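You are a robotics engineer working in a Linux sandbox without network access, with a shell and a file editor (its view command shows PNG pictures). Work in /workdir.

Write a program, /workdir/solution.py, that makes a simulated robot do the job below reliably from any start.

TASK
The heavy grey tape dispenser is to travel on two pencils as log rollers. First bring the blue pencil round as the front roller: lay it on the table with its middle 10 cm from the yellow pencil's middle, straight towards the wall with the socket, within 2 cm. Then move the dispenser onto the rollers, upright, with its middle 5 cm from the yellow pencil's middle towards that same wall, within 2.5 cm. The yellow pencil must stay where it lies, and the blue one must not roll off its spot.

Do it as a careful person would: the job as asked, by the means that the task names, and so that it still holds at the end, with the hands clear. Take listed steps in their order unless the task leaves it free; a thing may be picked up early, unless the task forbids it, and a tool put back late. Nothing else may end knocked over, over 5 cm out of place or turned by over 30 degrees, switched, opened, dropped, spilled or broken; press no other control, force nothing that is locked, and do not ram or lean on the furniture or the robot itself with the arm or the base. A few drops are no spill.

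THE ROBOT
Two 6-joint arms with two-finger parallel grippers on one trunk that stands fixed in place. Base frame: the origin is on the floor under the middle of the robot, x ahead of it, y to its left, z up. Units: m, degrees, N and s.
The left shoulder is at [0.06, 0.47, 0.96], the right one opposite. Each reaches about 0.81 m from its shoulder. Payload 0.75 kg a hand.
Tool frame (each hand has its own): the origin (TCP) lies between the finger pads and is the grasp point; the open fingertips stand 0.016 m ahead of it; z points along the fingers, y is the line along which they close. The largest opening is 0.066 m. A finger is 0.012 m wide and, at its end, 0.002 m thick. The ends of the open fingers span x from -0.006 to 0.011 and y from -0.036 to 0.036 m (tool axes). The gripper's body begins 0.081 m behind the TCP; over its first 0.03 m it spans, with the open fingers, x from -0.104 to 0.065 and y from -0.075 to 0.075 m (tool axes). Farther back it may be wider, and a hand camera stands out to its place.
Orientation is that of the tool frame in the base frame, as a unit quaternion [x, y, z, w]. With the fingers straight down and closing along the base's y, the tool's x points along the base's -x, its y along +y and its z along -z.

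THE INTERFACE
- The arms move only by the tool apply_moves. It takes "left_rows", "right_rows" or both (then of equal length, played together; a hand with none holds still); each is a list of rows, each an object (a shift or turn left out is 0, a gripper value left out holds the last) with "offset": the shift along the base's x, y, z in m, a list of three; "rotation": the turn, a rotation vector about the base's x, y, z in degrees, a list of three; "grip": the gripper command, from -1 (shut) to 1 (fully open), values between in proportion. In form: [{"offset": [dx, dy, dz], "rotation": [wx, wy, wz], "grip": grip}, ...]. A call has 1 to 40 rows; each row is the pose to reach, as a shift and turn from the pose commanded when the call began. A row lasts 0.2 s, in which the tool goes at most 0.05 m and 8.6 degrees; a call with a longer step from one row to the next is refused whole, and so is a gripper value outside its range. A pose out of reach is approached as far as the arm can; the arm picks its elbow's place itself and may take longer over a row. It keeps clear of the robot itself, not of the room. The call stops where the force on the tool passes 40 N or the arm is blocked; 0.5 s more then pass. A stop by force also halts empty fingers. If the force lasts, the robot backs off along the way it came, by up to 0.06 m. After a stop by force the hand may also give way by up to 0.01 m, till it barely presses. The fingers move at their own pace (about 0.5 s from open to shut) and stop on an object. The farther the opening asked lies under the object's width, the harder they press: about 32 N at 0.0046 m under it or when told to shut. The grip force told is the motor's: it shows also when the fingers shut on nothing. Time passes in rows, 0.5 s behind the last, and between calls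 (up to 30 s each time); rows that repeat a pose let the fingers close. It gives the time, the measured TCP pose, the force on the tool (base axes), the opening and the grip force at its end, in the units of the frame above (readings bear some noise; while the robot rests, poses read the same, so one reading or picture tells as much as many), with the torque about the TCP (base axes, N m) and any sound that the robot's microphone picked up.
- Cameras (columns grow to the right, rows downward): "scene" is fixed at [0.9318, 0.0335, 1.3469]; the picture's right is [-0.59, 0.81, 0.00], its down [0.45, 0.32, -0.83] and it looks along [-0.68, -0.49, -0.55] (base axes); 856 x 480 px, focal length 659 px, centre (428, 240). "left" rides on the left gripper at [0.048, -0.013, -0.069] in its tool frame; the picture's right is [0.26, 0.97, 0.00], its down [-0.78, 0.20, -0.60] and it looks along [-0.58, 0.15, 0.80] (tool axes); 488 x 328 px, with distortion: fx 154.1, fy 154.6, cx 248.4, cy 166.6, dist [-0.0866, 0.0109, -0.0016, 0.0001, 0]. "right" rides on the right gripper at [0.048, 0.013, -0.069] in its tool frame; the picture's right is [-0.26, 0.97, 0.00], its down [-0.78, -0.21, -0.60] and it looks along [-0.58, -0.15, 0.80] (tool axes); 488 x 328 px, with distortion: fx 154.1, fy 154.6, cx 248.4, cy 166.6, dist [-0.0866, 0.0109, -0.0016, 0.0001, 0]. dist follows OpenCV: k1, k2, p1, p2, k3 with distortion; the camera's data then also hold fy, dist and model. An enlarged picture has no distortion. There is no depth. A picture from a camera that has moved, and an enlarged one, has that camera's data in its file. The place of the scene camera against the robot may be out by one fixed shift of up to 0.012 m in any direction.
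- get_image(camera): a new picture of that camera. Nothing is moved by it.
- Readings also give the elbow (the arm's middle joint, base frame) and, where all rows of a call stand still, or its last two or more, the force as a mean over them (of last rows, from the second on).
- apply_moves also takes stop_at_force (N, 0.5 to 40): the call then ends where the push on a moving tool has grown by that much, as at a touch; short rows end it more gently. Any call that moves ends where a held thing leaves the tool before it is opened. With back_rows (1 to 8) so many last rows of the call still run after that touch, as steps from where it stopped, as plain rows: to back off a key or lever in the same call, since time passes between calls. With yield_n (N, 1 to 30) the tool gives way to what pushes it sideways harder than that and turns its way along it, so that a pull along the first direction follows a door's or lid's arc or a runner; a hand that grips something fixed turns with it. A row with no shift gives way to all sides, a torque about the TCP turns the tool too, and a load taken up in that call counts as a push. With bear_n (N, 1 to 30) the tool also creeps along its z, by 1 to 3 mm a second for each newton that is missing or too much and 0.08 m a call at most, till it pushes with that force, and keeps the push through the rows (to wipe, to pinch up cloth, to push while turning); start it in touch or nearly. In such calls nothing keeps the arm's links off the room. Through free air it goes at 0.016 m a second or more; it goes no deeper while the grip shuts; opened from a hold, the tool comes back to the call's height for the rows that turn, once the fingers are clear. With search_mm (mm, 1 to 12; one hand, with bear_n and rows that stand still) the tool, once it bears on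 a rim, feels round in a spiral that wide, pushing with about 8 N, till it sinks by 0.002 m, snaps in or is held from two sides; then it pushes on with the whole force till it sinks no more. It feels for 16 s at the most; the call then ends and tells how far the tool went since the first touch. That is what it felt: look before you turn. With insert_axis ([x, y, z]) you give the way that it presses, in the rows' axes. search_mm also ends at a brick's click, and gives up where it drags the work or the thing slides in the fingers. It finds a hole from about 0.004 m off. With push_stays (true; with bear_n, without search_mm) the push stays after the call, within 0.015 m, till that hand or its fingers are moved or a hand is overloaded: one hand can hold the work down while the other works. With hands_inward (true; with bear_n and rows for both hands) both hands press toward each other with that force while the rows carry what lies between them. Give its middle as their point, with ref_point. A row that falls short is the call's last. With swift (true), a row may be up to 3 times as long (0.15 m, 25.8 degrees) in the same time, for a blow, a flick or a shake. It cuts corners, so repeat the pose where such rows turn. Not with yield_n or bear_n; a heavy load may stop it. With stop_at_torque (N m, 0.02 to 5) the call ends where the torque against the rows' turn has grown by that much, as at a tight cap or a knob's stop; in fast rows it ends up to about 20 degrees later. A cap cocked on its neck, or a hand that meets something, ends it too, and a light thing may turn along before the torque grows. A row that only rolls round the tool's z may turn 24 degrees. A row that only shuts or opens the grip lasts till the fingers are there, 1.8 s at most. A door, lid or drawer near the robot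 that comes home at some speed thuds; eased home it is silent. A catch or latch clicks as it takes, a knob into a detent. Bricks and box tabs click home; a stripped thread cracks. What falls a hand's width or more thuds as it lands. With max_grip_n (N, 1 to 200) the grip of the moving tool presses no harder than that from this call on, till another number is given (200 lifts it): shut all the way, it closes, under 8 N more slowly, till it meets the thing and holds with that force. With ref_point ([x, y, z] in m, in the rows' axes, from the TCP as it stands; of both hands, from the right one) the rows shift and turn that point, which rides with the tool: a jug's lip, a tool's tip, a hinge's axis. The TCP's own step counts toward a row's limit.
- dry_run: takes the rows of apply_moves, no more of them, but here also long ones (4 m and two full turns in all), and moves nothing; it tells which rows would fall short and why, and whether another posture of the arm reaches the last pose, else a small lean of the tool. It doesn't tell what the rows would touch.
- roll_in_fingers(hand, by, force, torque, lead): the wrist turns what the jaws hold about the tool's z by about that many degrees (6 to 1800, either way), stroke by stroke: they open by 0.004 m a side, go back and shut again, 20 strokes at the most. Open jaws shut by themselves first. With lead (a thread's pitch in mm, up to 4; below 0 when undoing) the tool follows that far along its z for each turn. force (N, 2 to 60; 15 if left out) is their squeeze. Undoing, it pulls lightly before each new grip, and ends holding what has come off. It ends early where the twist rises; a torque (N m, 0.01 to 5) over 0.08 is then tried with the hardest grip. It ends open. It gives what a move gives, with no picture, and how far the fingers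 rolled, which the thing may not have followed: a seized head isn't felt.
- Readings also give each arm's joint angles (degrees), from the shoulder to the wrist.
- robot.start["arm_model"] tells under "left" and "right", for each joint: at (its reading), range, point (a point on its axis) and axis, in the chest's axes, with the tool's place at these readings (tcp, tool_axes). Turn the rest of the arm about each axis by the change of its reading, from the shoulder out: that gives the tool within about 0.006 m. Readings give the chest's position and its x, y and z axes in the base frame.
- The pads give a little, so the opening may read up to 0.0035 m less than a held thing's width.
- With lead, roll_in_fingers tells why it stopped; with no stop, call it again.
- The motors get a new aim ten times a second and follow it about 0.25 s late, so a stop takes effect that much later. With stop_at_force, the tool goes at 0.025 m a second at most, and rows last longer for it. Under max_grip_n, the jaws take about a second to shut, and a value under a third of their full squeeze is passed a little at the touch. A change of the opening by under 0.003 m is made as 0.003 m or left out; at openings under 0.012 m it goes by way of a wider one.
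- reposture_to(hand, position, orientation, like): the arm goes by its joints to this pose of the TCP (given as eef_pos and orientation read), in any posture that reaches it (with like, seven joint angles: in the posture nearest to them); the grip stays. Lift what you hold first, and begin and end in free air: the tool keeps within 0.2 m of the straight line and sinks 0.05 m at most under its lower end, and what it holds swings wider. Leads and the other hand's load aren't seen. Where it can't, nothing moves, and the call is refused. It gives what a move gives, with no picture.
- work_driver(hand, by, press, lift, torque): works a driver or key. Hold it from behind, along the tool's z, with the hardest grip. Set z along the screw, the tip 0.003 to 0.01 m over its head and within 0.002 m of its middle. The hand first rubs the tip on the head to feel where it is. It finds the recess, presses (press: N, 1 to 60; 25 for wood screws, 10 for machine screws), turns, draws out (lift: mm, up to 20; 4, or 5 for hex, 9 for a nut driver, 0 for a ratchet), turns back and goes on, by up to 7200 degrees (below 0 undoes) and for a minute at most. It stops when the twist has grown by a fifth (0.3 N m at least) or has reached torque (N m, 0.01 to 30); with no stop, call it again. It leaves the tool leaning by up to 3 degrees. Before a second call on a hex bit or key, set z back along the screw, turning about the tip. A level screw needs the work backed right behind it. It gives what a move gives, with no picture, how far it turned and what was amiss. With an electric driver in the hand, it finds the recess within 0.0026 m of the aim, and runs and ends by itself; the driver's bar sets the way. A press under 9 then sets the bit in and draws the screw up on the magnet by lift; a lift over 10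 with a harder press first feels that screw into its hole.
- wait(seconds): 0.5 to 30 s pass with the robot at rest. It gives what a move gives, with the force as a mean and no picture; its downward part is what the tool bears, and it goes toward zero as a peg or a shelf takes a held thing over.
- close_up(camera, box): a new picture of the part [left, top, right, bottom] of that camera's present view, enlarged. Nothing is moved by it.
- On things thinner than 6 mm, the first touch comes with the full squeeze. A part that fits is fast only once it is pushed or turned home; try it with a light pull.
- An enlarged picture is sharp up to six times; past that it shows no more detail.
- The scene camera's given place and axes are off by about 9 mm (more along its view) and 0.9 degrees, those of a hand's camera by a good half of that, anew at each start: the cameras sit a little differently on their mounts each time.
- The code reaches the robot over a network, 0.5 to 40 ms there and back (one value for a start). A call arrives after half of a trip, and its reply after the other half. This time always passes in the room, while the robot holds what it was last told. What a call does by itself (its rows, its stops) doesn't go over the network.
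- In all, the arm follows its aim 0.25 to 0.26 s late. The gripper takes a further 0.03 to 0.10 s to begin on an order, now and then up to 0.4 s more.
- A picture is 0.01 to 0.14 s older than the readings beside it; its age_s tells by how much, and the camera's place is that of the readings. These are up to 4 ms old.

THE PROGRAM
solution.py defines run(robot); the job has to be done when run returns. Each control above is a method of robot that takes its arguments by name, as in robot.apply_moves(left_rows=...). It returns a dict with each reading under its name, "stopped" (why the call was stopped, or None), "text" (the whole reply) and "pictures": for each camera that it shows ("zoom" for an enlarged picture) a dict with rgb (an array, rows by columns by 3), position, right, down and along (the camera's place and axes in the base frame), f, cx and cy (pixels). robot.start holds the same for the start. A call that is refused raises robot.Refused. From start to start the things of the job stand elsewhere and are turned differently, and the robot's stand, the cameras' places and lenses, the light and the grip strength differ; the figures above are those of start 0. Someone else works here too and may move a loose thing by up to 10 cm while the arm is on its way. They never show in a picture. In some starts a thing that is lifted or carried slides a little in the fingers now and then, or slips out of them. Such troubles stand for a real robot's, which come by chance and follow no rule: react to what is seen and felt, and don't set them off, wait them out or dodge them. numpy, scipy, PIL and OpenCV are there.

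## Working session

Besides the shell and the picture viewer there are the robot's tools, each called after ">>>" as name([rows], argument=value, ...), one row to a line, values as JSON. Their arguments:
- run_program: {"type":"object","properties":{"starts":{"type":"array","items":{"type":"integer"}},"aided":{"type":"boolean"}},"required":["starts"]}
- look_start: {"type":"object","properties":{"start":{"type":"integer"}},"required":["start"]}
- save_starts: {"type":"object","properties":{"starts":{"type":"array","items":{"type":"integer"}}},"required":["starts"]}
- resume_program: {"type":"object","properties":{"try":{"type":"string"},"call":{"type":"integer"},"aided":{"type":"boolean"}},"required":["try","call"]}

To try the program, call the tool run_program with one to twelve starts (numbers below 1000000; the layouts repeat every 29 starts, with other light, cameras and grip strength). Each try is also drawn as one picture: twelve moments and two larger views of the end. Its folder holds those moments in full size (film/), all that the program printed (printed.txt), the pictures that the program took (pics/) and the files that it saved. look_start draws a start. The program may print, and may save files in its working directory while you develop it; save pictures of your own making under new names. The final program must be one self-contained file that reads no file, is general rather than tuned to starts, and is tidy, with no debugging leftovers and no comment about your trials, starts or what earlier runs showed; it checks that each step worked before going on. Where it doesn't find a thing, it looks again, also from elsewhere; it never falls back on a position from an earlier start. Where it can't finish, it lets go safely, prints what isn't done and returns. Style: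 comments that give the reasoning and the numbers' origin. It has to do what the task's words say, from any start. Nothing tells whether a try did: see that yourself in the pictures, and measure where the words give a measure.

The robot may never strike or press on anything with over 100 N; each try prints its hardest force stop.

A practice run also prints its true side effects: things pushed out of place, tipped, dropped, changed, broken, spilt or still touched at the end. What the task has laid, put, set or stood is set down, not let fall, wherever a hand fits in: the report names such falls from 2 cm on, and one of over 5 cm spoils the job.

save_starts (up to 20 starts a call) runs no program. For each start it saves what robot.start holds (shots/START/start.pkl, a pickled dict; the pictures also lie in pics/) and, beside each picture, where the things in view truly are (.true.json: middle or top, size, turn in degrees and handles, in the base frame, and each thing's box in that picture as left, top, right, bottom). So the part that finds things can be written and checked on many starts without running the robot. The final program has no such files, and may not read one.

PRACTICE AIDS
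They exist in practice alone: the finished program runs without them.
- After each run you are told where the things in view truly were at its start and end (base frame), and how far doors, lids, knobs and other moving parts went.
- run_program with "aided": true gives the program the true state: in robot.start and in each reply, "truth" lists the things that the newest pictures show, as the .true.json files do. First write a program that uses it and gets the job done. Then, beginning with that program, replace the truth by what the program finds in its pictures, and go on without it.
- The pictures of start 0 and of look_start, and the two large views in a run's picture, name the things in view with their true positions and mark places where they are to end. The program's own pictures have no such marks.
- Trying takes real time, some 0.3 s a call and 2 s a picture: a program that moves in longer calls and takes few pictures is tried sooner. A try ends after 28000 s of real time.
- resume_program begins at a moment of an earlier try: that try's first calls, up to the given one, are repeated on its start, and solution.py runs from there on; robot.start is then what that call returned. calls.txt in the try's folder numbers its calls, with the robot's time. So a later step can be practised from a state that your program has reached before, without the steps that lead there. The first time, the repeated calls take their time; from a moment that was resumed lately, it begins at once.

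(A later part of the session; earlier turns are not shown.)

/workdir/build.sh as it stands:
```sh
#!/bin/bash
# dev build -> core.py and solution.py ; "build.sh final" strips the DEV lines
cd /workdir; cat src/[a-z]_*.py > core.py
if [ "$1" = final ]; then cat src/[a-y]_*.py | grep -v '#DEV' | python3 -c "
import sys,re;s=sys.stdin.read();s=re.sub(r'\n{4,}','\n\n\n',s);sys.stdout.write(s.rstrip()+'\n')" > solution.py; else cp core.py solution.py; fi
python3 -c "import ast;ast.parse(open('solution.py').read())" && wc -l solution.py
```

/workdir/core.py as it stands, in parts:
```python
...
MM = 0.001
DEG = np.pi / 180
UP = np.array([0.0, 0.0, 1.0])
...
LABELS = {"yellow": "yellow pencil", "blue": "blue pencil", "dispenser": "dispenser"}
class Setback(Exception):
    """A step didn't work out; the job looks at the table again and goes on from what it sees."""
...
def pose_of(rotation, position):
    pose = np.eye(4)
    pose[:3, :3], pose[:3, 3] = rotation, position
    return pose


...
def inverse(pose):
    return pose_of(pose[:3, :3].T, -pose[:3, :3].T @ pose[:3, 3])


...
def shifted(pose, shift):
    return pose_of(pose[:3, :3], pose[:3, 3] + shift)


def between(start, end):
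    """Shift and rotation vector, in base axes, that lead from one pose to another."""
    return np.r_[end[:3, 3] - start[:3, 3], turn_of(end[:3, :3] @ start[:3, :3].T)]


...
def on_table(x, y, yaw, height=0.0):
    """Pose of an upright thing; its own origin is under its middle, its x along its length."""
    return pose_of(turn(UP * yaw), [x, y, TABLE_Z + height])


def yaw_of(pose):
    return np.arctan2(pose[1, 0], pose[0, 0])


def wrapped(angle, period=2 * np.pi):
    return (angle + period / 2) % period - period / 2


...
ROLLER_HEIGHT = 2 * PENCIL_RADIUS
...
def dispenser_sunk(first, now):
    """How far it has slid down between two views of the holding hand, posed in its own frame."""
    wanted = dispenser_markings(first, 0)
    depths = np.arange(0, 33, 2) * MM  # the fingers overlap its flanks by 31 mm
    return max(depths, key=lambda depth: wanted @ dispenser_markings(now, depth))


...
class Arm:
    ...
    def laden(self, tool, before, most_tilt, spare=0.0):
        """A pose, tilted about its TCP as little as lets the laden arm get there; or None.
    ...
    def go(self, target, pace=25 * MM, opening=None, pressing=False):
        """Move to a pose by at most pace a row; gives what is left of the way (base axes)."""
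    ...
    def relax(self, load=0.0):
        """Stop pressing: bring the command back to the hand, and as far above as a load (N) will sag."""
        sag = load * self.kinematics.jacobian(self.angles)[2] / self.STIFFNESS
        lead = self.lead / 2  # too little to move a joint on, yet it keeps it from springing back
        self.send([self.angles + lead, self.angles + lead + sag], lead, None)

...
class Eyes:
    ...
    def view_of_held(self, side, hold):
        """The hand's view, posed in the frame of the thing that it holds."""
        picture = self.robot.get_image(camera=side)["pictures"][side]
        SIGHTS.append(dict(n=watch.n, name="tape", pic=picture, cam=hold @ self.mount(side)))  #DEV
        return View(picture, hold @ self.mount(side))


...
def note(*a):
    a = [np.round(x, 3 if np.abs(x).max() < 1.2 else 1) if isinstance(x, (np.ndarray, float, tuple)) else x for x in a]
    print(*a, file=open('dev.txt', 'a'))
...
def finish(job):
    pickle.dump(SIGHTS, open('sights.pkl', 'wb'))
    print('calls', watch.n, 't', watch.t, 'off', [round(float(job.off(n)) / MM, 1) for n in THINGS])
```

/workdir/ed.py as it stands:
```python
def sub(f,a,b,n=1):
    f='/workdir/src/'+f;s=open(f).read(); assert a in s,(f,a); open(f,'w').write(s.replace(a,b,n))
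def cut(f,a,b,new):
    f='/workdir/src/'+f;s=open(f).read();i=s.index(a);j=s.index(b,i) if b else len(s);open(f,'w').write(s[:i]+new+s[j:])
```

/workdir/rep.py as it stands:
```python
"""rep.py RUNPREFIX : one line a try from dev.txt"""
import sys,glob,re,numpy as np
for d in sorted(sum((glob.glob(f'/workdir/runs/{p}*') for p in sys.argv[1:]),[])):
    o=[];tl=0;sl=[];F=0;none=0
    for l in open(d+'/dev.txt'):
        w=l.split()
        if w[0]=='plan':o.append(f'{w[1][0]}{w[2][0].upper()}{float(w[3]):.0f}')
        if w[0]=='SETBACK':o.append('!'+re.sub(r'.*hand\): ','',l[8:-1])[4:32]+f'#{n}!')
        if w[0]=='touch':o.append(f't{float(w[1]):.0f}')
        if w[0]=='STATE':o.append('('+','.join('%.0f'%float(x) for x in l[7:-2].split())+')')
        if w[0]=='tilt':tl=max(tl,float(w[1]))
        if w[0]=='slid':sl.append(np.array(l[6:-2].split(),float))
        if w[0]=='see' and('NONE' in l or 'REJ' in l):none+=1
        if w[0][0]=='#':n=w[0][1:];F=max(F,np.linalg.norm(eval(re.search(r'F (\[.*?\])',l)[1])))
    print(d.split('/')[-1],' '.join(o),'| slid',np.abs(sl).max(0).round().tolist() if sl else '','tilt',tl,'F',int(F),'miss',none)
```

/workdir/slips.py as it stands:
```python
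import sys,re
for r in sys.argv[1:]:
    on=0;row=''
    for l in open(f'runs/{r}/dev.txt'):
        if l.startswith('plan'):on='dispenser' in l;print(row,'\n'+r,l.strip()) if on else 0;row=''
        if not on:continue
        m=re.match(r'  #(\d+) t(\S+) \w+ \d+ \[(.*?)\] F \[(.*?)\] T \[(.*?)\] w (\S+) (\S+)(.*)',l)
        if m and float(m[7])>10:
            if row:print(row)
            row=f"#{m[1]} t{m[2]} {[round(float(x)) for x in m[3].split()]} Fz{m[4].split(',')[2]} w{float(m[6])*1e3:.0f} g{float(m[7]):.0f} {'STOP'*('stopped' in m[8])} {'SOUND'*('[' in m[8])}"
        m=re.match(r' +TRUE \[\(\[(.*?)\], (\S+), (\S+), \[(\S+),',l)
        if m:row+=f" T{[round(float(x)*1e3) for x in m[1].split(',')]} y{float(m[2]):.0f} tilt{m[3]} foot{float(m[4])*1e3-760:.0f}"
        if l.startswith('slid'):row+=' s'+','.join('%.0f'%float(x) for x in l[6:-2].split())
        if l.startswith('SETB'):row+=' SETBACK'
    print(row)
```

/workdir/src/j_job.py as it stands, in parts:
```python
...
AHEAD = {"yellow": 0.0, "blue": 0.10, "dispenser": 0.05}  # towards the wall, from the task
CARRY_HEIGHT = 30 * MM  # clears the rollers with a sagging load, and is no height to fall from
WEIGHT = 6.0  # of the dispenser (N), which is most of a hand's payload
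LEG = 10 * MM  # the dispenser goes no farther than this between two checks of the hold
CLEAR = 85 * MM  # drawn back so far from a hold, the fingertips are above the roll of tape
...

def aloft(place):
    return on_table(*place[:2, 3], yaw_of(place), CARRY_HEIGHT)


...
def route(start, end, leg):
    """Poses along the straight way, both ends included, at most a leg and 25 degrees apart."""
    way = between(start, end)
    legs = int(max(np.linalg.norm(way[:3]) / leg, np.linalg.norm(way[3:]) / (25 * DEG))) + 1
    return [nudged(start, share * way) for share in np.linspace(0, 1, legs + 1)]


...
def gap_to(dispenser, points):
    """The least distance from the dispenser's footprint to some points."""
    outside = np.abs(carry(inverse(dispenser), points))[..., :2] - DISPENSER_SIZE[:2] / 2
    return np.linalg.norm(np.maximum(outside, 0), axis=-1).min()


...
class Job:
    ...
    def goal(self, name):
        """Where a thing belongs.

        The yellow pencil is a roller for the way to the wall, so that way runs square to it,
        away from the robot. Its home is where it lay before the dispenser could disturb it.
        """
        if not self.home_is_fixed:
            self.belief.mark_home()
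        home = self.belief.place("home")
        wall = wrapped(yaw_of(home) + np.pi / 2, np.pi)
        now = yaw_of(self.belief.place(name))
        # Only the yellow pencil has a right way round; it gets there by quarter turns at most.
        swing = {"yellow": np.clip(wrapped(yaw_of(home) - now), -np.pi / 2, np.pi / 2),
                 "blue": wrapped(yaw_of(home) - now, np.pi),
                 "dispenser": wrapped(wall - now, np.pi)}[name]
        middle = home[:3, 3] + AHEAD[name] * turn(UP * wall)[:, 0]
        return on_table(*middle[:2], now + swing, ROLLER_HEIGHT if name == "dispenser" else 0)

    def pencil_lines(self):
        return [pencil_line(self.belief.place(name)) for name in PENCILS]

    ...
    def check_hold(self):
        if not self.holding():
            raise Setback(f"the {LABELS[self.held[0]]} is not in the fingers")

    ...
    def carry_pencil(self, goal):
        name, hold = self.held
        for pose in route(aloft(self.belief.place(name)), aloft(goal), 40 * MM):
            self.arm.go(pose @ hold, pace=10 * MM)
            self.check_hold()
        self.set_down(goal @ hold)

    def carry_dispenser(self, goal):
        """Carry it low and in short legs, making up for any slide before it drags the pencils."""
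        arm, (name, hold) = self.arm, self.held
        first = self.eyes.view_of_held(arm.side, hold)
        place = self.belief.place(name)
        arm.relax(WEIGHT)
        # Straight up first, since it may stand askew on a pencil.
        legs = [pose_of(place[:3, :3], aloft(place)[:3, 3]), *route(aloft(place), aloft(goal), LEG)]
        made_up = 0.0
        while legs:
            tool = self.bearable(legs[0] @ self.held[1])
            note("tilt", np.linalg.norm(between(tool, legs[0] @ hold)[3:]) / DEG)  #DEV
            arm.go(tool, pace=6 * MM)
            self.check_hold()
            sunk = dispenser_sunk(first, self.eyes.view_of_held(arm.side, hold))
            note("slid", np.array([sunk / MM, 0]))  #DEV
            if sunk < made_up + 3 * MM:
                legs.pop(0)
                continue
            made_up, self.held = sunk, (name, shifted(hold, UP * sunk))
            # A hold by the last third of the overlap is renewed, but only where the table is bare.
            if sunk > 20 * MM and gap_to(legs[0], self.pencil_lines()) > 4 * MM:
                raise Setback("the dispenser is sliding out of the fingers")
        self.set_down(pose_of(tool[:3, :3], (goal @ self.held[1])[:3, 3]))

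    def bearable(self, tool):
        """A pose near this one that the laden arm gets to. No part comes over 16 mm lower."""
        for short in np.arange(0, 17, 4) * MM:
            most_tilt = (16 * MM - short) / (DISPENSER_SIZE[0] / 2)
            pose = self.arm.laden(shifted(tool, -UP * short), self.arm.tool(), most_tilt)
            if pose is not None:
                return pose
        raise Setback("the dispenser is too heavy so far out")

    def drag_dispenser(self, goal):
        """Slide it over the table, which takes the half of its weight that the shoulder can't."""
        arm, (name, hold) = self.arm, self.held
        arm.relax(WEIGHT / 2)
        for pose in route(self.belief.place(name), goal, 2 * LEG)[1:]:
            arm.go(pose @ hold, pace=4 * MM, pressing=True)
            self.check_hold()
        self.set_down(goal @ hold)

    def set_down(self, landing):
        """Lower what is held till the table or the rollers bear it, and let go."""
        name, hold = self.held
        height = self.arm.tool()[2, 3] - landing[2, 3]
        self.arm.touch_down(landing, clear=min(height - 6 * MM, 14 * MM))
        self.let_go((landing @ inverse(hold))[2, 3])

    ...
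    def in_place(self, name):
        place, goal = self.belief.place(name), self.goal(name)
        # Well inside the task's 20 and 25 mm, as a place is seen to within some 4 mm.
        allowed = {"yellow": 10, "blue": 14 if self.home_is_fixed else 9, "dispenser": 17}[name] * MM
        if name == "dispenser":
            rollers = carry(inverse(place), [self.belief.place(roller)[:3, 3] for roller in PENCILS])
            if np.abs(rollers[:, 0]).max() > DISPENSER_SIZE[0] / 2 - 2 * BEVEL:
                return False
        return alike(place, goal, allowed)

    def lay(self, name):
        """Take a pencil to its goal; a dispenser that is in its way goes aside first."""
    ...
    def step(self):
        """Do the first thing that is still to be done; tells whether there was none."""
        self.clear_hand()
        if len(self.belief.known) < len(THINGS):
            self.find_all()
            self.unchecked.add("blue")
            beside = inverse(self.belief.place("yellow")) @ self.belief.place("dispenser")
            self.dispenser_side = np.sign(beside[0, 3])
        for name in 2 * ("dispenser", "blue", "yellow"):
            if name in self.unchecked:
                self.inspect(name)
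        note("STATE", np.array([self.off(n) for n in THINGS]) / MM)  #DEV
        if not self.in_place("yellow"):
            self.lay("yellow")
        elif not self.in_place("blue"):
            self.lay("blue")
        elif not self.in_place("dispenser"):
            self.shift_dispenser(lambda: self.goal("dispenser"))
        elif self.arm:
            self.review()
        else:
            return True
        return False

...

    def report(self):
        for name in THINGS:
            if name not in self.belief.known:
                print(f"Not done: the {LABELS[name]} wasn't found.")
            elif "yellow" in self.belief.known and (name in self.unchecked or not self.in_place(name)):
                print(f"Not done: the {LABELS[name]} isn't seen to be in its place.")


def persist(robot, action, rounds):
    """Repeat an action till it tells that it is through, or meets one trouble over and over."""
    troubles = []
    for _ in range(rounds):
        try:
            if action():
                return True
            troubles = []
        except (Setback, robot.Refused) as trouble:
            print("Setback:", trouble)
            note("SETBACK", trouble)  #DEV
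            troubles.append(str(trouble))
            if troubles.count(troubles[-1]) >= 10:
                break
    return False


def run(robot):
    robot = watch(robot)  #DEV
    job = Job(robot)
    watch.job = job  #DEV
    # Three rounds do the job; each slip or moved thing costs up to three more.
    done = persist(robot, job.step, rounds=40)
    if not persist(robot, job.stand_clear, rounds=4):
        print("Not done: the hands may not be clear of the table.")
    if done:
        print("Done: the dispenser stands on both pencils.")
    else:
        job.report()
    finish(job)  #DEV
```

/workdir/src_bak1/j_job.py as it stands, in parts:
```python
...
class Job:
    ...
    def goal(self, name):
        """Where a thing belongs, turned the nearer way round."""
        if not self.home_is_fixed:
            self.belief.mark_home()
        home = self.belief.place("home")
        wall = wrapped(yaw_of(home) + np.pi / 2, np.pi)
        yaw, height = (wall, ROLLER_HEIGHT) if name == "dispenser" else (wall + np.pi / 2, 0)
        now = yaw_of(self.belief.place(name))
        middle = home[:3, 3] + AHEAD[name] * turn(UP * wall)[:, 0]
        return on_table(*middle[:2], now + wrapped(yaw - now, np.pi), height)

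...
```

>>> run_program(starts=[17,18,19,20,21,25,26,28,15,23], aided=true)

```text
start 17: the program ran to its end; ended at 139 s after 150 calls; force stops 0; side effects: none; picture: runs/017_start17/film.png
truly, at the start (base frame, m): pencil middle [0.391, -0.187, 0.764], turned -90.0 degrees; table front strip top [0.325, -0.17, 0.76], turned -90.0 degrees; tape dispenser middle [0.331, 0.199, 0.796], turned 0.0 degrees; pencil middle [0.33, -0.02, 0.764], turned -90.0 degrees; water brush middle [0.514, -0.119, 0.772], turned 147.0 degrees; brush head middle [0.57, -0.078, 0.772], turned 151.0 degrees; pen cap middle [0.546, 0.0, 0.771], turned -103.0 degrees; pen cap middle [0.556, 0.011, 0.771], turned 74.0 degrees; pen cap middle [0.536, 0.046, 0.771], turned -105.0 degrees; pen cap middle [0.56, 0.025, 0.771], turned -95.0 degrees; flamingo card middle [0.619, -0.098, 0.765], its own corners [[0.557, -0.065, 0.765], [0.568, -0.146, 0.765], [0.68, -0.131, 0.765], [0.669, -0.05, 0.765]], 100% lying open; melon brush pen middle [0.599, -0.014, 0.77], turned -103.0 degrees; rosehip brush pen middle [0.609, -0.002, 0.77], turned 74.0 degrees; harbour brush pen middle [0.588, 0.03, 0.77], turned -105.0 degrees; blue card middle [0.535, 0.185, 0.76], its own corners [[0.476, 0.222, 0.76], [0.481, 0.14, 0.76], [0.594, 0.148, 0.76], [0.589, 0.23, 0.76]], 100% lying open; glass craft mat middle [0.65, -0.171, 0.762], turned -90.0 degrees
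truly, at the end (base frame, m): pencil middle [0.426, -0.018, 0.764], turned -91.0 degrees; table front strip top [0.325, -0.17, 0.76], turned -90.0 degrees; tape dispenser middle [0.38, -0.023, 0.803], turned -1.0 degrees; pencil middle [0.331, -0.022, 0.764], turned -90.0 degrees; tumbler middle [0.54, 0.47, 0.806], turned -90.0 degrees; sponge middle [0.53, -0.525, 0.776]; blank white card middle [0.517, -0.366, 0.765], its own corners [[0.475, -0.422, 0.765], [0.557, -0.423, 0.765], [0.559, -0.31, 0.765], [0.477, -0.309, 0.765]], 100% lying open; gift box lid middle [0.535, 0.33, 0.788], turned -94.0 degrees; gift box middle [0.535, 0.33, 0.776], turned -94.0 degrees; measuring jug middle [0.67, 0.58, 0.832], turned 10.0 degrees
Done: the dispenser stands on both pencils.
calls 150 t 139.1 off [2.1, 3.9, 3.0]

start 18: the program ran to its end; ended at 165 s after 149 calls; force stops 0; side effects: none; picture: runs/017_start18/film.png
truly, at the start (base frame, m): pencil middle [0.446, -0.159, 0.764], turned -90.0 degrees; table front strip top [0.375, -0.22, 0.76], turned -90.0 degrees; tape dispenser middle [0.396, 0.137, 0.796], turned 0.0 degrees; pencil middle [0.375, -0.053, 0.764], turned -90.0 degrees; water brush middle [0.564, -0.169, 0.772], turned 147.0 degrees; brush head middle [0.62, -0.128, 0.772], turned 151.0 degrees; blank white card middle [0.567, -0.416, 0.765], its own corners [[0.525, -0.472, 0.765], [0.607, -0.473, 0.765], [0.609, -0.36, 0.765], [0.527, -0.359, 0.765]], 100% lying open; pen cap middle [0.596, -0.05, 0.771], turned -103.0 degrees; blue card middle [0.585, 0.135, 0.76], its own corners [[0.526, 0.172, 0.76], [0.531, 0.09, 0.76], [0.644, 0.098, 0.76], [0.639, 0.18, 0.76]], 100% lying open; flamingo card middle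 [0.669, -0.148, 0.765], its own corners [[0.607, -0.115, 0.765], [0.618, -0.196, 0.765], [0.73, -0.181, 0.765], [0.719, -0.1, 0.765]], 100% lying open; gift box lid middle [0.585, 0.28, 0.788], turned -94.0 degrees; terry cloth middle [0.694, -0.318, 0.772], its own corners [[0.706, -0.223, 0.768], [0.679, -0.369, 0.768], [0.681, -0.452, 0.772], [0.654, -0.241, 0.781]], 52% lying open; glass craft mat middle [0.7, -0.221, 0.762], turned -90.0 degrees; melon brush pen middle [0.649, -0.064, 0.77], turned -103.0 degrees; gift box middle [0.585, 0.28, 0.776], turned -94.0 degrees; rosehip brush pen middle [0.659, -0.052, 0.77], turned 74.0 degrees
truly, at the end (base frame, m): pencil middle [0.475, -0.061, 0.767], turned -91.0 degrees; table front strip top [0.375, -0.22, 0.76], turned -90.0 degrees; tape dispenser middle [0.409, 0.039, 0.801], turned -3.0 degrees; pencil middle [0.364, -0.071, 0.767], turned -96.0 degrees; blank white card middle [0.567, -0.416, 0.765], its own corners [[0.525, -0.472, 0.765], [0.607, -0.473, 0.765], [0.609, -0.36, 0.765], [0.527, -0.359, 0.765]], 100% lying open; sponge middle [0.58, -0.575, 0.776]; gift box lid middle [0.585, 0.28, 0.788], turned -94.0 degrees
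Setback: the dispenser is sliding out of the fingers
Setback: the dispenser is not in the fingers
Setback: the dispenser is out of reach
Setback: the dispenser is out of reach
Setback: the dispenser is out of reach
Setback: the dispenser is out of reach
Setback: the dispenser is out of reach
Setback: the dispenser is out of reach
Setback: the dispenser is out of reach
Setback: the dispenser is out of reach
Setback: the dispenser is out of reach
Setback: the dispenser is out of reach
Not done: the yellow pencil isn't seen to be in its place.
Not done: the dispenser isn't seen to be in its place.
calls 149 t 165.2 off [23.6, 8.7, 91.4]

start 19: the program ran to its end; ended at 141 s after 148 calls; force stops 0; side effects: none; picture: runs/017_start19/film.png
truly, at the start (base frame, m): pencil middle [0.412, -0.161, 0.764], turned -90.0 degrees; table front strip top [0.325, -0.17, 0.76], turned -90.0 degrees; tape dispenser middle [0.308, 0.181, 0.796], turned 0.0 degrees; pencil middle [0.313, -0.03, 0.764], turned -90.0 degrees; blue card middle [0.535, 0.185, 0.76], its own corners [[0.476, 0.222, 0.76], [0.481, 0.14, 0.76], [0.594, 0.148, 0.76], [0.589, 0.23, 0.76]], 100% lying open; gift box lid middle [0.535, 0.33, 0.788], turned -94.0 degrees; pen cap middle [0.536, 0.046, 0.771], turned -105.0 degrees; gift box middle [0.535, 0.33, 0.776], turned -94.0 degrees; pen cap middle [0.556, 0.011, 0.771], turned 74.0 degrees; pen cap middle [0.546, 0.0, 0.771], turned -103.0 degrees; water brush middle [0.514, -0.119, 0.772], turned 147.0 degrees; rubber stamp middle [0.655, 0.26, 0.772], turned -96.0 degrees; foxglove brush pen middle [0.613, 0.01, 0.77], turned -95.0 degrees; melon brush pen middle [0.599, -0.014, 0.77], turned -103.0 degrees; rosehip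 brush pen middle [0.609, -0.003, 0.77], turned 74.0 degrees; rubber stamp middle [0.655, 0.335, 0.772], turned -91.0 degrees
truly, at the end (base frame, m): pencil middle [0.417, -0.034, 0.764], turned -91.0 degrees; table front strip top [0.325, -0.17, 0.76], turned -90.0 degrees; tape dispenser middle [0.361, -0.032, 0.803], turned 0.0 degrees; pencil middle [0.314, -0.031, 0.764], turned -90.0 degrees; tumbler middle [0.54, 0.47, 0.806], turned -90.0 degrees; sponge middle [0.53, -0.525, 0.776]; gift box lid middle [0.535, 0.33, 0.788], turned -94.0 degrees; blank white card middle [0.517, -0.366, 0.765], its own corners [[0.475, -0.422, 0.765], [0.557, -0.423, 0.765], [0.559, -0.31, 0.765], [0.477, -0.309, 0.765]], 100% lying open; gift box middle [0.535, 0.33, 0.776], turned -94.0 degrees
Done: the dispenser stands on both pencils.
calls 148 t 140.9 off [1.3, 5.4, 2.9]

start 20: the program ran to its end; ended at 385 s after 382 calls; force stops 0; side effects: pencil was to be left alone; picture: runs/017_start20/film.png
truly, at the start (base frame, m): pencil middle [0.405, -0.2, 0.764], turned -90.0 degrees; table front strip top [0.325, -0.22, 0.76], turned -90.0 degrees; tape dispenser middle [0.375, 0.129, 0.796], turned 0.0 degrees; pencil middle [0.312, -0.074, 0.764], turned -90.0 degrees; blue card middle [0.535, 0.135, 0.76], its own corners [[0.476, 0.172, 0.76], [0.481, 0.09, 0.76], [0.594, 0.098, 0.76], [0.589, 0.18, 0.76]], 100% lying open; pen cap middle [0.536, -0.004, 0.771], turned -105.0 degrees; pen cap middle [0.553, 0.004, 0.771], turned 72.0 degrees; water brush middle [0.514, -0.169, 0.772], turned 147.0 degrees; gift box lid middle [0.535, 0.28, 0.788], turned -94.0 degrees; pen cap middle [0.546, -0.05, 0.771], turned -103.0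 degrees; pen cap middle [0.556, -0.039, 0.771], turned 74.0 degrees; gift box middle [0.535, 0.28, 0.776], turned -94.0 degrees; harbour brush pen middle [0.588, -0.02, 0.77], turned -105.0 degrees; lagoon brush pen middle [0.606, -0.012, 0.77], turned 72.0 degrees; blank white card middle [0.517, -0.416, 0.765], its own corners [[0.475, -0.472, 0.765], [0.557, -0.473, 0.765], [0.559, -0.36, 0.765], [0.477, -0.359, 0.765]], 100% lying open; flamingo card middle [0.619, -0.148, 0.765], its own corners [[0.557, -0.115, 0.765], [0.568, -0.196, 0.765], [0.68, -0.181, 0.765], [0.669, -0.1, 0.765]], 100% lying open
truly, at the end (base frame, m): pencil middle [0.417, -0.075, 0.764], turned -90.0 degrees; table front strip top [0.325, -0.22, 0.76], turned -90.0 degrees; tape dispenser middle [0.365, -0.075, 0.803], turned 0.0 degrees; pencil middle [0.316, -0.077, 0.764], turned -90.0 degrees; tumbler middle [0.54, 0.42, 0.806], turned -90.0 degrees; blank white card middle [0.517, -0.416, 0.765], its own corners [[0.475, -0.472, 0.765], [0.557, -0.473, 0.765], [0.559, -0.36, 0.765], [0.477, -0.359, 0.765]], 100% lying open; sponge middle [0.53, -0.575, 0.776]; gift box lid middle [0.535, 0.28, 0.788], turned -94.0 degrees; gift box middle [0.535, 0.28, 0.776], turned -94.0 degrees; measuring jug middle [0.67, 0.53, 0.832], turned 10.0 degrees
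Setback: the left arm stopped: stopped in row 3 (left hand): the held thing left the tool; the commanded pose is now the measured one
Setback: the left arm stopped: stopped in row 7 (left hand): the held thing left the tool; the commanded pose is now the measured one
Done: the dispenser stands on both pencils.
calls 382 t 384.4 off [4.7, 4.6, 1.5]

start 21: the program ran to its end; ended at 139 s after 149 calls; force stops 0; side effects: none; picture: runs/017_start21/film.png
truly, at the start (base frame, m): pencil middle [0.396, -0.122, 0.764], turned -90.0 degrees; table front strip top [0.325, -0.17, 0.76], turned -90.0 degrees; tape dispenser middle [0.351, 0.165, 0.796], turned 0.0 degrees; pencil middle [0.323, -0.035, 0.764], turned -90.0 degrees; water brush middle [0.514, -0.119, 0.772], turned 147.0 degrees; brush head middle [0.57, -0.078, 0.772], turned 151.0 degrees; pen cap middle [0.546, 0.0, 0.771], turned -103.0 degrees; pen cap middle [0.556, 0.011, 0.771], turned 74.0 degrees; pen cap middle [0.536, 0.046, 0.771], turned -105.0 degrees; pen cap middle [0.56, 0.025, 0.771], turned -95.0 degrees; flamingo card middle [0.619, -0.098, 0.765], its own corners [[0.557, -0.065, 0.765], [0.568, -0.146, 0.765], [0.68, -0.131, 0.765], [0.669, -0.05, 0.765]], 100% lying open; melon brush pen middle [0.599, -0.014, 0.77], turned -103.0 degrees; pen cap middle [0.553, 0.054, 0.771], turned 72.0 degrees; blue card middle [0.535, 0.185, 0.76], its own corners [[0.476, 0.222, 0.76], [0.481, 0.14, 0.76], [0.594, 0.148, 0.76], [0.589, 0.23, 0.76]], 100% lying open; rosehip brush pen middle [0.609, -0.002, 0.77], turned 74.0 degrees; harbour brush pen middle [0.588, 0.03, 0.77], turned -105.0 degrees
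truly, at the end (base frame, m): pencil middle [0.426, -0.038, 0.764], turned -91.0 degrees; table front strip top [0.325, -0.17, 0.76], turned -90.0 degrees; tape dispenser middle [0.375, -0.035, 0.803], turned -1.0 degrees; pencil middle [0.325, -0.036, 0.764], turned -90.0 degrees; sponge middle [0.53, -0.525, 0.776]; blank white card middle [0.517, -0.366, 0.765], its own corners [[0.475, -0.422, 0.765], [0.557, -0.423, 0.765], [0.559, -0.31, 0.765], [0.477, -0.309, 0.765]], 100% lying open; gift box lid middle [0.535, 0.33, 0.788], turned -94.0 degrees; gift box middle [0.535, 0.33, 0.776], turned -94.0 degrees
Done: the dispenser stands on both pencils.
calls 149 t 138.8 off [2.0, 4.9, 0.3]

start 25: the program ran to its end; ended at 149 s after 157 calls; force stops 0; side effects: none; picture: runs/017_start25/film.png
truly, at the start (base frame, m): pencil middle [0.421, -0.225, 0.764], turned -90.0 degrees; table front strip top [0.325, -0.22, 0.76], turned -90.0 degrees; tape dispenser middle [0.327, 0.14, 0.796], turned 0.0 degrees; pencil middle [0.326, -0.075, 0.764], turned -90.0 degrees; blue card middle [0.535, 0.135, 0.76], its own corners [[0.476, 0.172, 0.76], [0.481, 0.09, 0.76], [0.594, 0.098, 0.76], [0.589, 0.18, 0.76]], 100% lying open; water brush middle [0.514, -0.169, 0.772], turned 147.0 degrees; pen cap middle [0.536, -0.004, 0.771], turned -105.0 degrees; pen cap middle [0.553, 0.004, 0.771], turned 72.0 degrees; gift box lid middle [0.535, 0.28, 0.788], turned -94.0 degrees; pen cap middle [0.56, -0.025, 0.771], turned -95.0 degrees; gift box middle [0.535, 0.28, 0.776], turned -94.0 degrees; brush head middle [0.57, -0.128, 0.772], turned 151.0 degrees; harbour brush pen middle [0.588, -0.02, 0.77], turned -105.0 degrees; lagoon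 brush pen middle [0.606, -0.012, 0.77], turned 72.0 degrees; foxglove brush pen middle [0.613, -0.04, 0.77], turned -95.0 degrees; flamingo card middle [0.619, -0.148, 0.765], its own corners [[0.557, -0.115, 0.765], [0.568, -0.196, 0.765], [0.68, -0.181, 0.765], [0.669, -0.1, 0.765]], 100% lying open
truly, at the end (base frame, m): pencil middle [0.428, -0.075, 0.764], turned -90.0 degrees; table front strip top [0.325, -0.22, 0.76], turned -90.0 degrees; tape dispenser middle [0.38, -0.077, 0.803], turned -3.0 degrees; pencil middle [0.328, -0.076, 0.764], turned -90.0 degrees; tumbler middle [0.54, 0.42, 0.806], turned -90.0 degrees; blank white card middle [0.517, -0.416, 0.765], its own corners [[0.475, -0.472, 0.765], [0.557, -0.473, 0.765], [0.559, -0.36, 0.765], [0.477, -0.359, 0.765]], 100% lying open; sponge middle [0.53, -0.575, 0.776]; gift box lid middle [0.535, 0.28, 0.788], turned -94.0 degrees; gift box middle [0.535, 0.28, 0.776], turned -94.0 degrees
Done: the dispenser stands on both pencils.
calls 157 t 148.5 off [1.8, 2.1, 2.6]

start 26: the program ran to its end; ended at 211 s after 171 calls; force stops 0; side effects: none; picture: runs/017_start26/film.png
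truly, at the start (base frame, m): pencil middle [0.4, -0.148, 0.764], turned -90.0 degrees; table front strip top [0.325, -0.17, 0.76], turned -90.0 degrees; tape dispenser middle [0.328, 0.159, 0.796], turned 0.0 degrees; pencil middle [0.315, -0.019, 0.764], turned -90.0 degrees; water brush middle [0.514, -0.119, 0.772], turned 147.0 degrees; brush head middle [0.57, -0.078, 0.772], turned 151.0 degrees; pen cap middle [0.546, 0.0, 0.771], turned -103.0 degrees; pen cap middle [0.556, 0.011, 0.771], turned 74.0 degrees; pen cap middle [0.536, 0.046, 0.771], turned -105.0 degrees; pen cap middle [0.56, 0.025, 0.771], turned -95.0 degrees; blue card middle [0.535, 0.185, 0.76], its own corners [[0.476, 0.222, 0.76], [0.481, 0.14, 0.76], [0.594, 0.148, 0.76], [0.589, 0.23, 0.76]], 100% lying open; flamingo card middle [0.619, -0.098, 0.765], its own corners [[0.557, -0.065, 0.765], [0.568, -0.146, 0.765], [0.68, -0.131, 0.765], [0.669, -0.05, 0.765]], 100% lying open; gift box lid middle [0.535, 0.33, 0.788], turned -94.0 degrees; melon brush pen middle [0.599, -0.014, 0.77], turned -103.0 degrees; rosehip brush pen middle [0.609, -0.002, 0.77], turned 74.0 degrees; harbour brush pen middle [0.588, 0.03, 0.77], turned -105.0 degrees
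truly, at the end (base frame, m): pencil middle [0.415, -0.018, 0.764], turned -90.0 degrees; table front strip top [0.325, -0.17, 0.76], turned -90.0 degrees; tape dispenser middle [0.37, -0.02, 0.803], turned 0.0 degrees; pencil middle [0.316, -0.021, 0.764], turned -90.0 degrees; tumbler middle [0.54, 0.47, 0.806], turned -90.0 degrees; gift box lid middle [0.535, 0.33, 0.788], turned -94.0 degrees; sponge middle [0.53, -0.525, 0.776]; blank white card middle [0.517, -0.366, 0.765], its own corners [[0.475, -0.422, 0.765], [0.557, -0.423, 0.765], [0.559, -0.31, 0.765], [0.477, -0.309, 0.765]], 100% lying open; gift box middle [0.535, 0.33, 0.776], turned -94.0 degrees; measuring jug middle [0.67, 0.58, 0.832], turned 10.0 degrees
Done: the dispenser stands on both pencils.
calls 171 t 210.7 off [1.3, 2.1, 2.7]

start 28: the program ran to its end; ended at 141 s after 152 calls; force stops 0; side effects: none; picture: runs/017_start28/film.png
truly, at the start (base frame, m): pencil middle [0.399, -0.115, 0.764], turned -90.0 degrees; table front strip top [0.325, -0.17, 0.76], turned -90.0 degrees; tape dispenser middle [0.397, 0.202, 0.796], turned 0.0 degrees; pencil middle [0.322, -0.032, 0.764], turned -90.0 degrees; water brush middle [0.514, -0.119, 0.772], turned 147.0 degrees; brush head middle [0.57, -0.078, 0.772], turned 151.0 degrees; blue card middle [0.535, 0.185, 0.76], its own corners [[0.476, 0.222, 0.76], [0.481, 0.14, 0.76], [0.594, 0.148, 0.76], [0.589, 0.23, 0.76]], 100% lying open; blank white card middle [0.517, -0.366, 0.765], its own corners [[0.475, -0.422, 0.765], [0.557, -0.423, 0.765], [0.559, -0.31, 0.765], [0.477, -0.309, 0.765]], 100% lying open; flamingo card middle [0.619, -0.098, 0.765], its own corners [[0.557, -0.065, 0.765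], [0.568, -0.147, 0.765], [0.68, -0.131, 0.765], [0.669, -0.05, 0.765]], 100% lying open; gift box lid middle [0.535, 0.33, 0.788], turned -94.0 degrees; glass craft mat middle [0.65, -0.171, 0.762], turned -90.0 degrees; terry cloth middle [0.644, -0.268, 0.772], its own corners [[0.656, -0.173, 0.768], [0.629, -0.319, 0.768], [0.631, -0.402, 0.772], [0.604, -0.191, 0.781]], 52% lying open; gift box middle [0.535, 0.33, 0.776], turned -94.0 degrees; lagoon brush pen middle [0.606, 0.037, 0.77], turned 72.0 degrees; rubber stamp middle [0.655, 0.26, 0.772], turned -96.0 degrees; rubber stamp middle [0.655, 0.335, 0.772], turned -91.0 degrees
truly, at the end (base frame, m): pencil middle [0.421, -0.031, 0.764], turned -90.0 degrees; table front strip top [0.325, -0.17, 0.76], turned -90.0 degrees; tape dispenser middle [0.376, -0.034, 0.803], turned 1.0 degrees; pencil middle [0.323, -0.032, 0.764], turned -90.0 degrees; tumbler middle [0.54, 0.47, 0.806], turned -90.0 degrees; sponge middle [0.53, -0.525, 0.776]; blank white card middle [0.517, -0.366, 0.765], its own corners [[0.475, -0.422, 0.765], [0.557, -0.423, 0.765], [0.559, -0.31, 0.765], [0.477, -0.309, 0.765]], 100% lying open; gift box lid middle [0.535, 0.33, 0.788], turned -94.0 degrees; gift box middle [0.535, 0.33, 0.776], turned -94.0 degrees
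Done: the dispenser stands on both pencils.
calls 152 t 141.1 off [0.8, 1.5, 3.4]

start 15: the program ran to its end; ended at 167 s after 170 calls; force stops 0; side effects: none; picture: runs/017_start15/film.png
truly, at the start (base frame, m): pencil middle [0.409, -0.186, 0.764], turned -90.0 degrees; table front strip top [0.325, -0.17, 0.76], turned -90.0 degrees; tape dispenser middle [0.338, 0.16, 0.796], turned 0.0 degrees; pencil middle [0.321, 0.001, 0.764], turned -90.0 degrees; water brush middle [0.514, -0.119, 0.772], turned 147.0 degrees; blank white card middle [0.517, -0.366, 0.765], its own corners [[0.475, -0.422, 0.765], [0.557, -0.423, 0.765], [0.559, -0.31, 0.765], [0.477, -0.309, 0.765]], 100% lying open; pen cap middle [0.536, 0.046, 0.771], turned -105.0 degrees; pen cap middle [0.553, 0.054, 0.771], turned 72.0 degrees; flamingo card middle [0.619, -0.098, 0.765], its own corners [[0.557, -0.065, 0.765], [0.568, -0.147, 0.765], [0.68, -0.131, 0.765], [0.669, -0.05, 0.765]], 100% lying open; blue card middle [0.535, 0.185, 0.76], its own corners [[0.476, 0.222, 0.76], [0.481, 0.14, 0.76], [0.594, 0.148, 0.76], [0.589, 0.23, 0.76]], 100% lying open; terry cloth middle [0.644, -0.268, 0.772], its own corners [[0.656, -0.173, 0.768], [0.629, -0.319, 0.768], [0.631, -0.402, 0.772], [0.604, -0.191, 0.781]], 52% lying open; glass craft mat middle [0.65, -0.171, 0.762], turned -90.0 degrees; rosehip brush pen middle [0.609, -0.003, 0.77], turned 74.0 degrees; harbour brush pen middle [0.588, 0.03, 0.77], turned -105.0 degrees; foxglove brush pen middle [0.613, 0.01, 0.77], turned -95.0 degrees; lagoon brush pen middle [0.606, 0.037, 0.77], turned 72.0 degrees
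truly, at the end (base frame, m): pencil middle [0.42, 0.001, 0.764], turned -91.0 degrees; table front strip top [0.325, -0.17, 0.76], turned -90.0 degrees; tape dispenser middle [0.372, 0.001, 0.803], turned 0.0 degrees; pencil middle [0.322, 0.0, 0.764], turned -90.0 degrees; tumbler middle [0.54, 0.47, 0.806], turned -90.0 degrees; sponge middle [0.53, -0.525, 0.776]; blank white card middle [0.517, -0.366, 0.765], its own corners [[0.475, -0.422, 0.765], [0.557, -0.423, 0.765], [0.559, -0.31, 0.765], [0.477, -0.309, 0.765]], 100% lying open; gift box lid middle [0.535, 0.33, 0.788], turned -94.0 degrees; gift box middle [0.535, 0.33, 0.776], turned -94.0 degrees; measuring jug middle [0.67, 0.58, 0.832], turned 10.0 degrees
Setback: the left arm stopped: stopped in row 7 (left hand): the held thing left the tool; the commanded pose is now the measured one
Done: the dispenser stands on both pencils.
calls 170 t 167.1 off [0.9, 1.5, 0.6]

start 23: the program ran to its end; ended at 190 s after 190 calls; force stops 0; side effects: none; picture: runs/017_start23/film.png
truly, at the start (base frame, m): pencil middle [0.455, -0.186, 0.764], turned -90.0 degrees; table front strip top [0.375, -0.22, 0.76], turned -90.0 degrees; tape dispenser middle [0.324, 0.118, 0.796], turned 0.0 degrees; pencil middle [0.373, -0.073, 0.764], turned -90.0 degrees; blue card middle [0.585, 0.135, 0.76], its own corners [[0.526, 0.172, 0.76], [0.531, 0.09, 0.76], [0.644, 0.098, 0.76], [0.639, 0.18, 0.76]], 100% lying open; water brush middle [0.564, -0.169, 0.772], turned 147.0 degrees; gift box lid middle [0.585, 0.28, 0.788], turned -94.0 degrees; pen cap middle [0.586, -0.004, 0.771], turned -105.0 degrees; pen cap middle [0.603, 0.004, 0.771], turned 72.0 degrees; gift box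 middle [0.585, 0.28, 0.776], turned -94.0 degrees; brush head middle [0.62, -0.128, 0.772], turned 151.0 degrees; pen cap middle [0.596, -0.05, 0.771], turned -103.0 degrees; harbour brush pen middle [0.638, -0.02, 0.77], turned -105.0 degrees; blank white card middle [0.567, -0.416, 0.765], its own corners [[0.525, -0.472, 0.765], [0.607, -0.473, 0.765], [0.609, -0.36, 0.765], [0.527, -0.359, 0.765]], 100% lying open; flamingo card middle [0.669, -0.148, 0.765], its own corners [[0.607, -0.115, 0.765], [0.618, -0.197, 0.765], [0.73, -0.181, 0.765], [0.719, -0.1, 0.765]], 100% lying open; lagoon brush pen middle [0.656, -0.013, 0.77], turned 72.0 degrees
truly, at the end (base frame, m): pencil middle [0.473, -0.073, 0.764], turned -90.0 degrees; table front strip top [0.375, -0.22, 0.76], turned -90.0 degrees; tape dispenser middle [0.427, -0.072, 0.803], turned -6.0 degrees; pencil middle [0.375, -0.074, 0.764], turned -90.0 degrees; tumbler middle [0.59, 0.42, 0.806], turned -90.0 degrees; blank white card middle [0.567, -0.416, 0.765], its own corners [[0.525, -0.472, 0.765], [0.607, -0.473, 0.765], [0.609, -0.36, 0.765], [0.527, -0.359, 0.765]], 100% lying open; sponge middle [0.58, -0.575, 0.776]; gift box lid middle [0.585, 0.28, 0.788], turned -94.0 degrees
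Setback: the left arm stopped: stopped in row 3 (left hand): the held thing left the tool; the commanded pose is now the measured one
Done: the dispenser stands on both pencils.
calls 190 t 189.9 off [1.6, 0.4, 3.6]
```

```bash
cd /workdir; python3 rep.py 017 | sed 's/\(([0-9,]*) !dispenser is out of reach#[0-9]*! \)\+/OOR /' ; python3 slips.py 017_start18 | cut -c1-120 | head -30;  python3 slips.py 017_start20 | cut -c1-120 | head -22
```

```text
017_start15 (0,186,162) bR8 t2 t3 (0,1,162) dL0 !held thing left the tool; th#81! (0,1,154) dL0 t1 (2,1,2) (1,2,1) | slid [4.0, 0.0] tilt 0 F 33 miss 4
017_start17 (0,172,223) bR0 t4 t4 (0,4,223) dL8 t0 (2,4,3) (2,4,3) | slid [0.0, 0.0] tilt 0 F 34 miss 2
017_start18 (0,109,191) bR4 t4 t5 (0,2,191) dL28 !dispenser is sliding out of #84! t-1 (1,4,149) dL28 !dispenser is not in the fing#133! OOR | slid [32.0, 0.0] tilt 0 F 34 miss 5
017_start19 (0,130,217) bR0 t4 t5 (0,3,217) dL4 t1 (2,7,2) (1,5,3) | slid [0.0, 0.0] tilt 0 F 33 miss 8
017_start20 (0,126,203) bR0 t5 t5 (0,1,204) dL24 !held thing left the tool; th#106! (10,31,97) dL28 !held thing left the tool; th#138! (66,64,63) dR28 t2 (66,64,142) yR0 t3 t1 (2,64,141) bR0 t4 t2 (2,3,141) dL28 t-1 (5,7,3) (5,5,2) | slid [0.0, 0.0] tilt 0.122 F 34 miss 16
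017_start21 (0,91,200) bR0 t3 t3 (0,3,200) dL8 t-1 (2,5,1) (2,5,0) | slid [0.0, 0.0] tilt 0 F 34 miss 4
017_start23 (0,114,215) bR0 t2 t2 (0,1,215) dL28 !held thing left the tool; th#92! (0,1,186) dL28 t2 (1,1,4) (2,0,4) | slid [0.0, 0.0] tilt 4.8 F 35 miss 14
017_start25 (0,150,220) bR0 t6 t7 (0,3,220) dL28 t2 (1,2,2) (2,2,3) | slid [0.0, 0.0] tilt 2.6 F 34 miss 9
017_start26 (0,130,182) bR0 t4 t4 (0,3,182) dL8 t1 (2,2,3) (1,2,3) | slid [0.0, 0.0] tilt 0 F 36 miss 22
017_start28 (0,87,236) bR0 t4 t4 (0,5,236) dL12 t2 (1,3,2) (1,2,3) | slid [0.0, 0.0] tilt 0 F 35 miss 3
 
017_start18 plan dispenser left 28.0
#71 t84.9 [391, 133, 788] Fz 6.0 w58 g30   T[396, 137, 796] y0 tilt0 foot0
#73 t85.9 [392, 132, 789] Fz -4.3 w58 g30  
#74 t87.6 [391, 134, 816] Fz -17.4 w58 g30   T[397, 137, 823] y0 tilt1 foot26 s0,0
#76 t88.6 [392, 134, 821] Fz -14.6 w58 g30   T[397, 137, 828] y0 tilt0 foot32 s0,0
#78 t89.8 [391, 126, 824] Fz -2.2 w58 g30   T[396, 129, 831] y0 tilt1 foot35 s0,0
#80 t91.1 [394, 114, 819] Fz -2.3 w58 g30   T[399, 117, 826] y0 tilt0 foot30 s0,0
#82 t92.3 [396, 106, 818] Fz -2.4 w58 g30   T[401, 109, 826] y0 tilt0 foot29 s0,0
#84 t94.0 [399, 93, 822] Fz -0.6 w58 g30   T[402, 96, 797] y1 tilt2 foot0 s32,0 SETBACK
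#86 t95.2 [400, 92, 821] Fz 6.8 w58 g30  
#87 t96.1 [400, 92, 821] Fz 12.0 w58 g30  
#88 t97.0 [401, 92, 820] Fz 15.1 w58 g30  
#89 t98.0 [401, 92, 820] Fz 19.8 w58 g30  
#90 t98.9 [401, 92, 820] Fz 4.8 w58 g30   
017_start18 plan dispenser left 28.0
#116 t129.4 [398, 92, 789] Fz 4.1 w58 g30   T[404, 94, 796] y-1 tilt0 foot0
#118 t130.3 [398, 92, 789] Fz -6.5 w58 g30  
#119 t132.1 [399, 91, 814] Fz -16.6 w58 g30   T[405, 93, 822] y0 tilt0 foot25 s0,0
#121 t133.0 [399, 90, 820] Fz -13.5 w58 g30   T[404, 93, 827] y-1 tilt1 foot30 s0,0
#123 t134.2 [399, 83, 825] Fz -2.8 w58 g30   T[404, 86, 833] y0 tilt1 foot35 s0,0
#125 t135.6 [400, 73, 818] Fz -1.9 w58 g30   T[406, 76, 825] y-1 tilt1 foot29 s0,0
#127 t136.7 [403, 63, 817] Fz -2.0 w58 g30   T[408, 66, 824] y0 tilt1 foot27 s0,0
#129 t137.9 [405, 54, 817] Fz -3.5 w58 g30   T[411, 57, 825] y-1 tilt1 foot27 s0,0
#131 t139.1 [405, 44, 817] Fz -3.0 w58 g30   T[410, 47, 824] y-1 tilt1 foot27 s0,0
#133 t140.7 [406, 29, 826] Fz 3.7 w39 g30   SETBACK
#134 t141.7 [406, 29, 826] Fz 0.3 w39 g30   SETBACK SETBACK SETBACK SETBACK SETBACK SETBACK SETBACK SETBACK SETBACK SETB
 
017_start20 plan dispenser left 24.0
#79 t89.1 [372, 131, 787] Fz 7.1 w58 g33   T[375, 129, 796] y0 tilt0 foot0
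#81 t90.0 [372, 129, 788] Fz -6.1 w58 g33  
#82 t91.8 [372, 129, 816] Fz -16.8 w58 g33   T[375, 128, 825] y0 tilt0 foot29 s0,0
#84 t92.8 [373, 131, 819] Fz -15.0 w58 g33   T[377, 130, 828] y0 tilt0 foot32 s0,0
#86 t94.0 [369, 121, 822] Fz -3.1 w58 g33   T[373, 120, 832] y0 tilt0 foot35 s0,0
#88 t95.2 [369, 112, 817] Fz -2.1 w58 g33   T[373, 111, 827] y0 tilt0 foot30 s0,0
#90 t96.4 [370, 102, 818] Fz -3.1 w58 g33   T[374, 101, 827] y0 tilt0 foot31 s0,0
#92 t97.6 [368, 93, 817] Fz -3.3 w58 g33   T[372, 92, 827] y0 tilt0 foot30 s0,0
#94 t98.8 [368, 84, 817] Fz -3.2 w58 g34   T[372, 82, 827] y0 tilt0 foot30 s0,0
#96 t100.0 [367, 73, 817] Fz -3.4 w58 g32   T[371, 72, 827] y0 tilt0 foot31 s0,0
#98 t101.2 [366, 65, 818] Fz -3.3 w58 g33   T[370, 63, 828] y0 tilt1 foot31 s0,0
#100 t102.4 [366, 54, 817] Fz -2.4 w58 g33   T[370, 53, 826] y0 tilt0 foot30 s0,0
#102 t103.6 [366, 45, 818] Fz -2.9 w58 g33   T[370, 44, 827] y0 tilt0 foot31 s0,0
#104 t104.8 [364, 36, 817] Fz -3.4 w58 g33   T[368, 34, 827] y0 tilt0 foot30 s0,0
#106 t106.6 [366, 22, 826] Fz -1.2 w19 g33 STOP  SETBACK
#107 t107.5 [366, 22, 826] Fz -0.7 w19 g32   
017_start20 plan dispenser left 28.0
#135 t146.5 [362, 24, 789] Fz 5.1 w58 g33   T[366, 25, 800] y-1 tilt8 foot0
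#137 t147.5 [363, 23, 790] Fz -4.7 w58 g32  
#138 t149.7 [363, 16, 829] Fz 0.6 w19 g33 STOP  SETBACK
```

```bash
cd /workdir && cp -r src src_bak2 && python3 - <<'E'
from ed import *
cut('j_job.py','CARRY_HEIGHT = 30','WEIGHT =','''# The dispenser rides just 10 mm over the rollers. From there a slip leaves it upright between
# the fingers, whereas a real fall on a pencil's end shoots that pencil away.
CARRY_HEIGHT = {"blue": 30 * MM, "dispenser": ROLLER_HEIGHT + 10 * MM}
''')
sub('j_job.py','LEG = 10 * MM  # the dispenser goes no farther than this between two checks of the hold','LEG = 7 * MM  # between two checks of the hold; a slipped dispenser drags the pencils no farther')
sub('j_job.py','''def aloft(place):
    return on_table(*place[:2, 3], yaw_of(place), CARRY_HEIGHT)''','''def aloft(place, name="dispenser"):
    return on_table(*place[:2, 3], yaw_of(place), CARRY_HEIGHT[name])''')
sub('j_job.py','route(aloft(self.belief.place(name)), aloft(goal), 40 * MM)','route(aloft(self.belief.place(name), name), aloft(goal, name), 40 * MM)')
cut('j_job.py','        # Only the yellow pencil has a right way','        middle = home[:3, 3] + AHEAD','''        swing = wrapped((wall if name == "dispenser" else yaw_of(home)) - now, np.pi)
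''')
sub('j_job.py','"""Where a thing belongs.\n','"""Where a thing belongs, turned the nearer way round.\n')
cut('j_job.py','    def carry_dispenser','    def drag_dispenser','''    def carry_dispenser(self, goal):
        """Carry it low and in short legs, making up for any slide before it goes on."""
        arm, (name, hold) = self.arm, self.held
        place = self.belief.place(name)
        hold = shifted(hold, between(hold, inverse(place) @ arm.tool())[:3] * UP)  # as it came out
        self.held = name, hold
        first = self.eyes.view_of_held(arm.side, hold)
        arm.relax(WEIGHT)
        # Straight up first, since it may stand askew on a pencil.
        legs = [pose_of(place[:3, :3], aloft(place)[:3, 3]), *route(aloft(place), aloft(goal), LEG)]
        made_up = 0.0
        while legs:
            leg = legs.pop(0)
            tool = self.bearable(leg @ self.held[1])
            note("tilt", np.linalg.norm(between(tool, leg @ hold)[3:]) / DEG)  #DEV
            arm.go(tool, pace=6 * MM)
            self.check_hold()
            sunk = dispenser_sunk(first, self.eyes.view_of_held(arm.side, hold))
            note("slid", np.array([sunk / MM, 0]))  #DEV
            if sunk > made_up + 3 * MM:
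                # A leaning camera sees a slide as up to a quarter less than it is.
                made_up, self.held = sunk, (name, shifted(hold, UP * sunk / 0.75))
                legs.insert(0, leg)
                # Too shallow a hold wouldn't catch a slip. It is renewed where the table is bare.
                if sunk > 7 * MM and gap_to(leg, self.pencil_lines()) > 4 * MM:
                    raise Setback("the dispenser has slid in the fingers")
        self.set_down(pose_of(tool[:3, :3], (goal @ self.held[1])[:3, 3]))

    def bearable(self, tool):
        """A pose that the laden arm gets to: this one, or one a little tilted or lower."""
        for short in np.array([0, 3, 6]) * MM:
            pose = self.arm.laden(shifted(tool, -UP * short), self.arm.tool(), most_tilt=10 * DEG)
            if pose is not None:
                return pose
        raise Setback("the dispenser is too heavy so far out")

''')
sub('j_job.py','{"yellow": 10, "blue": 14 if','{"yellow": 20, "blue": 17 if')
sub('j_job.py','''        if not self.in_place("yellow"):
            self.lay("yellow")
        elif not self.in_place("blue"):''','''        if gap_to(self.goal("dispenser"), self.belief.place("yellow")[:3, 3]) > 20 * MM:
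            return True  # it is no roller any more, and it isn't to be handled
        if not self.in_place("blue"):''')
cut('j_job.py','    def report(self)','\n\ndef persist','''    def shortfalls(self):
        """What isn't done, in words."""
        missing = [name for name in THINGS if name not in self.belief.known]
        if missing:
            return [f"the {LABELS[name]} wasn't found" for name in missing]
        return [f"the {LABELS[name]} isn't seen to be in its place"
                for name in THINGS if name in self.unchecked or not self.in_place(name)]
''')
cut('j_job.py','    # Three rounds do the job','    finish(job)','''    # Four rounds do the job; each slip or moved thing costs up to three more.
    persist(robot, job.step, rounds=40)
    shortfalls = job.shortfalls()
    if not persist(robot, job.stand_clear, rounds=4):
        shortfalls.append("the hands may not be clear of the table")
    print("Not done: " + "; ".join(shortfalls) if shortfalls else "Done.")
''')
E
./build.sh; (python3 mock.py 23 &  python3 mock.py 0 & python3 mock.py 27 & wait) 2>&1 | cut -c1-200
```

```text
1445 solution.py
Done.
calls 162 t 122.1 off [0.3, 1.6, 3.6]
MOCK end ['23'] [0.0, 1.5, 1.8]
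Done.
calls 170 t 124.2 off [0.5, 2.1, 7.1]
MOCK end ['27'] [0.0, 4.3, 3.7]
Done.
calls 193 t 150.5 off [0.3, 4.3, 2.6]
MOCK end ['0'] [0.0, 4.1, 1.5]
```

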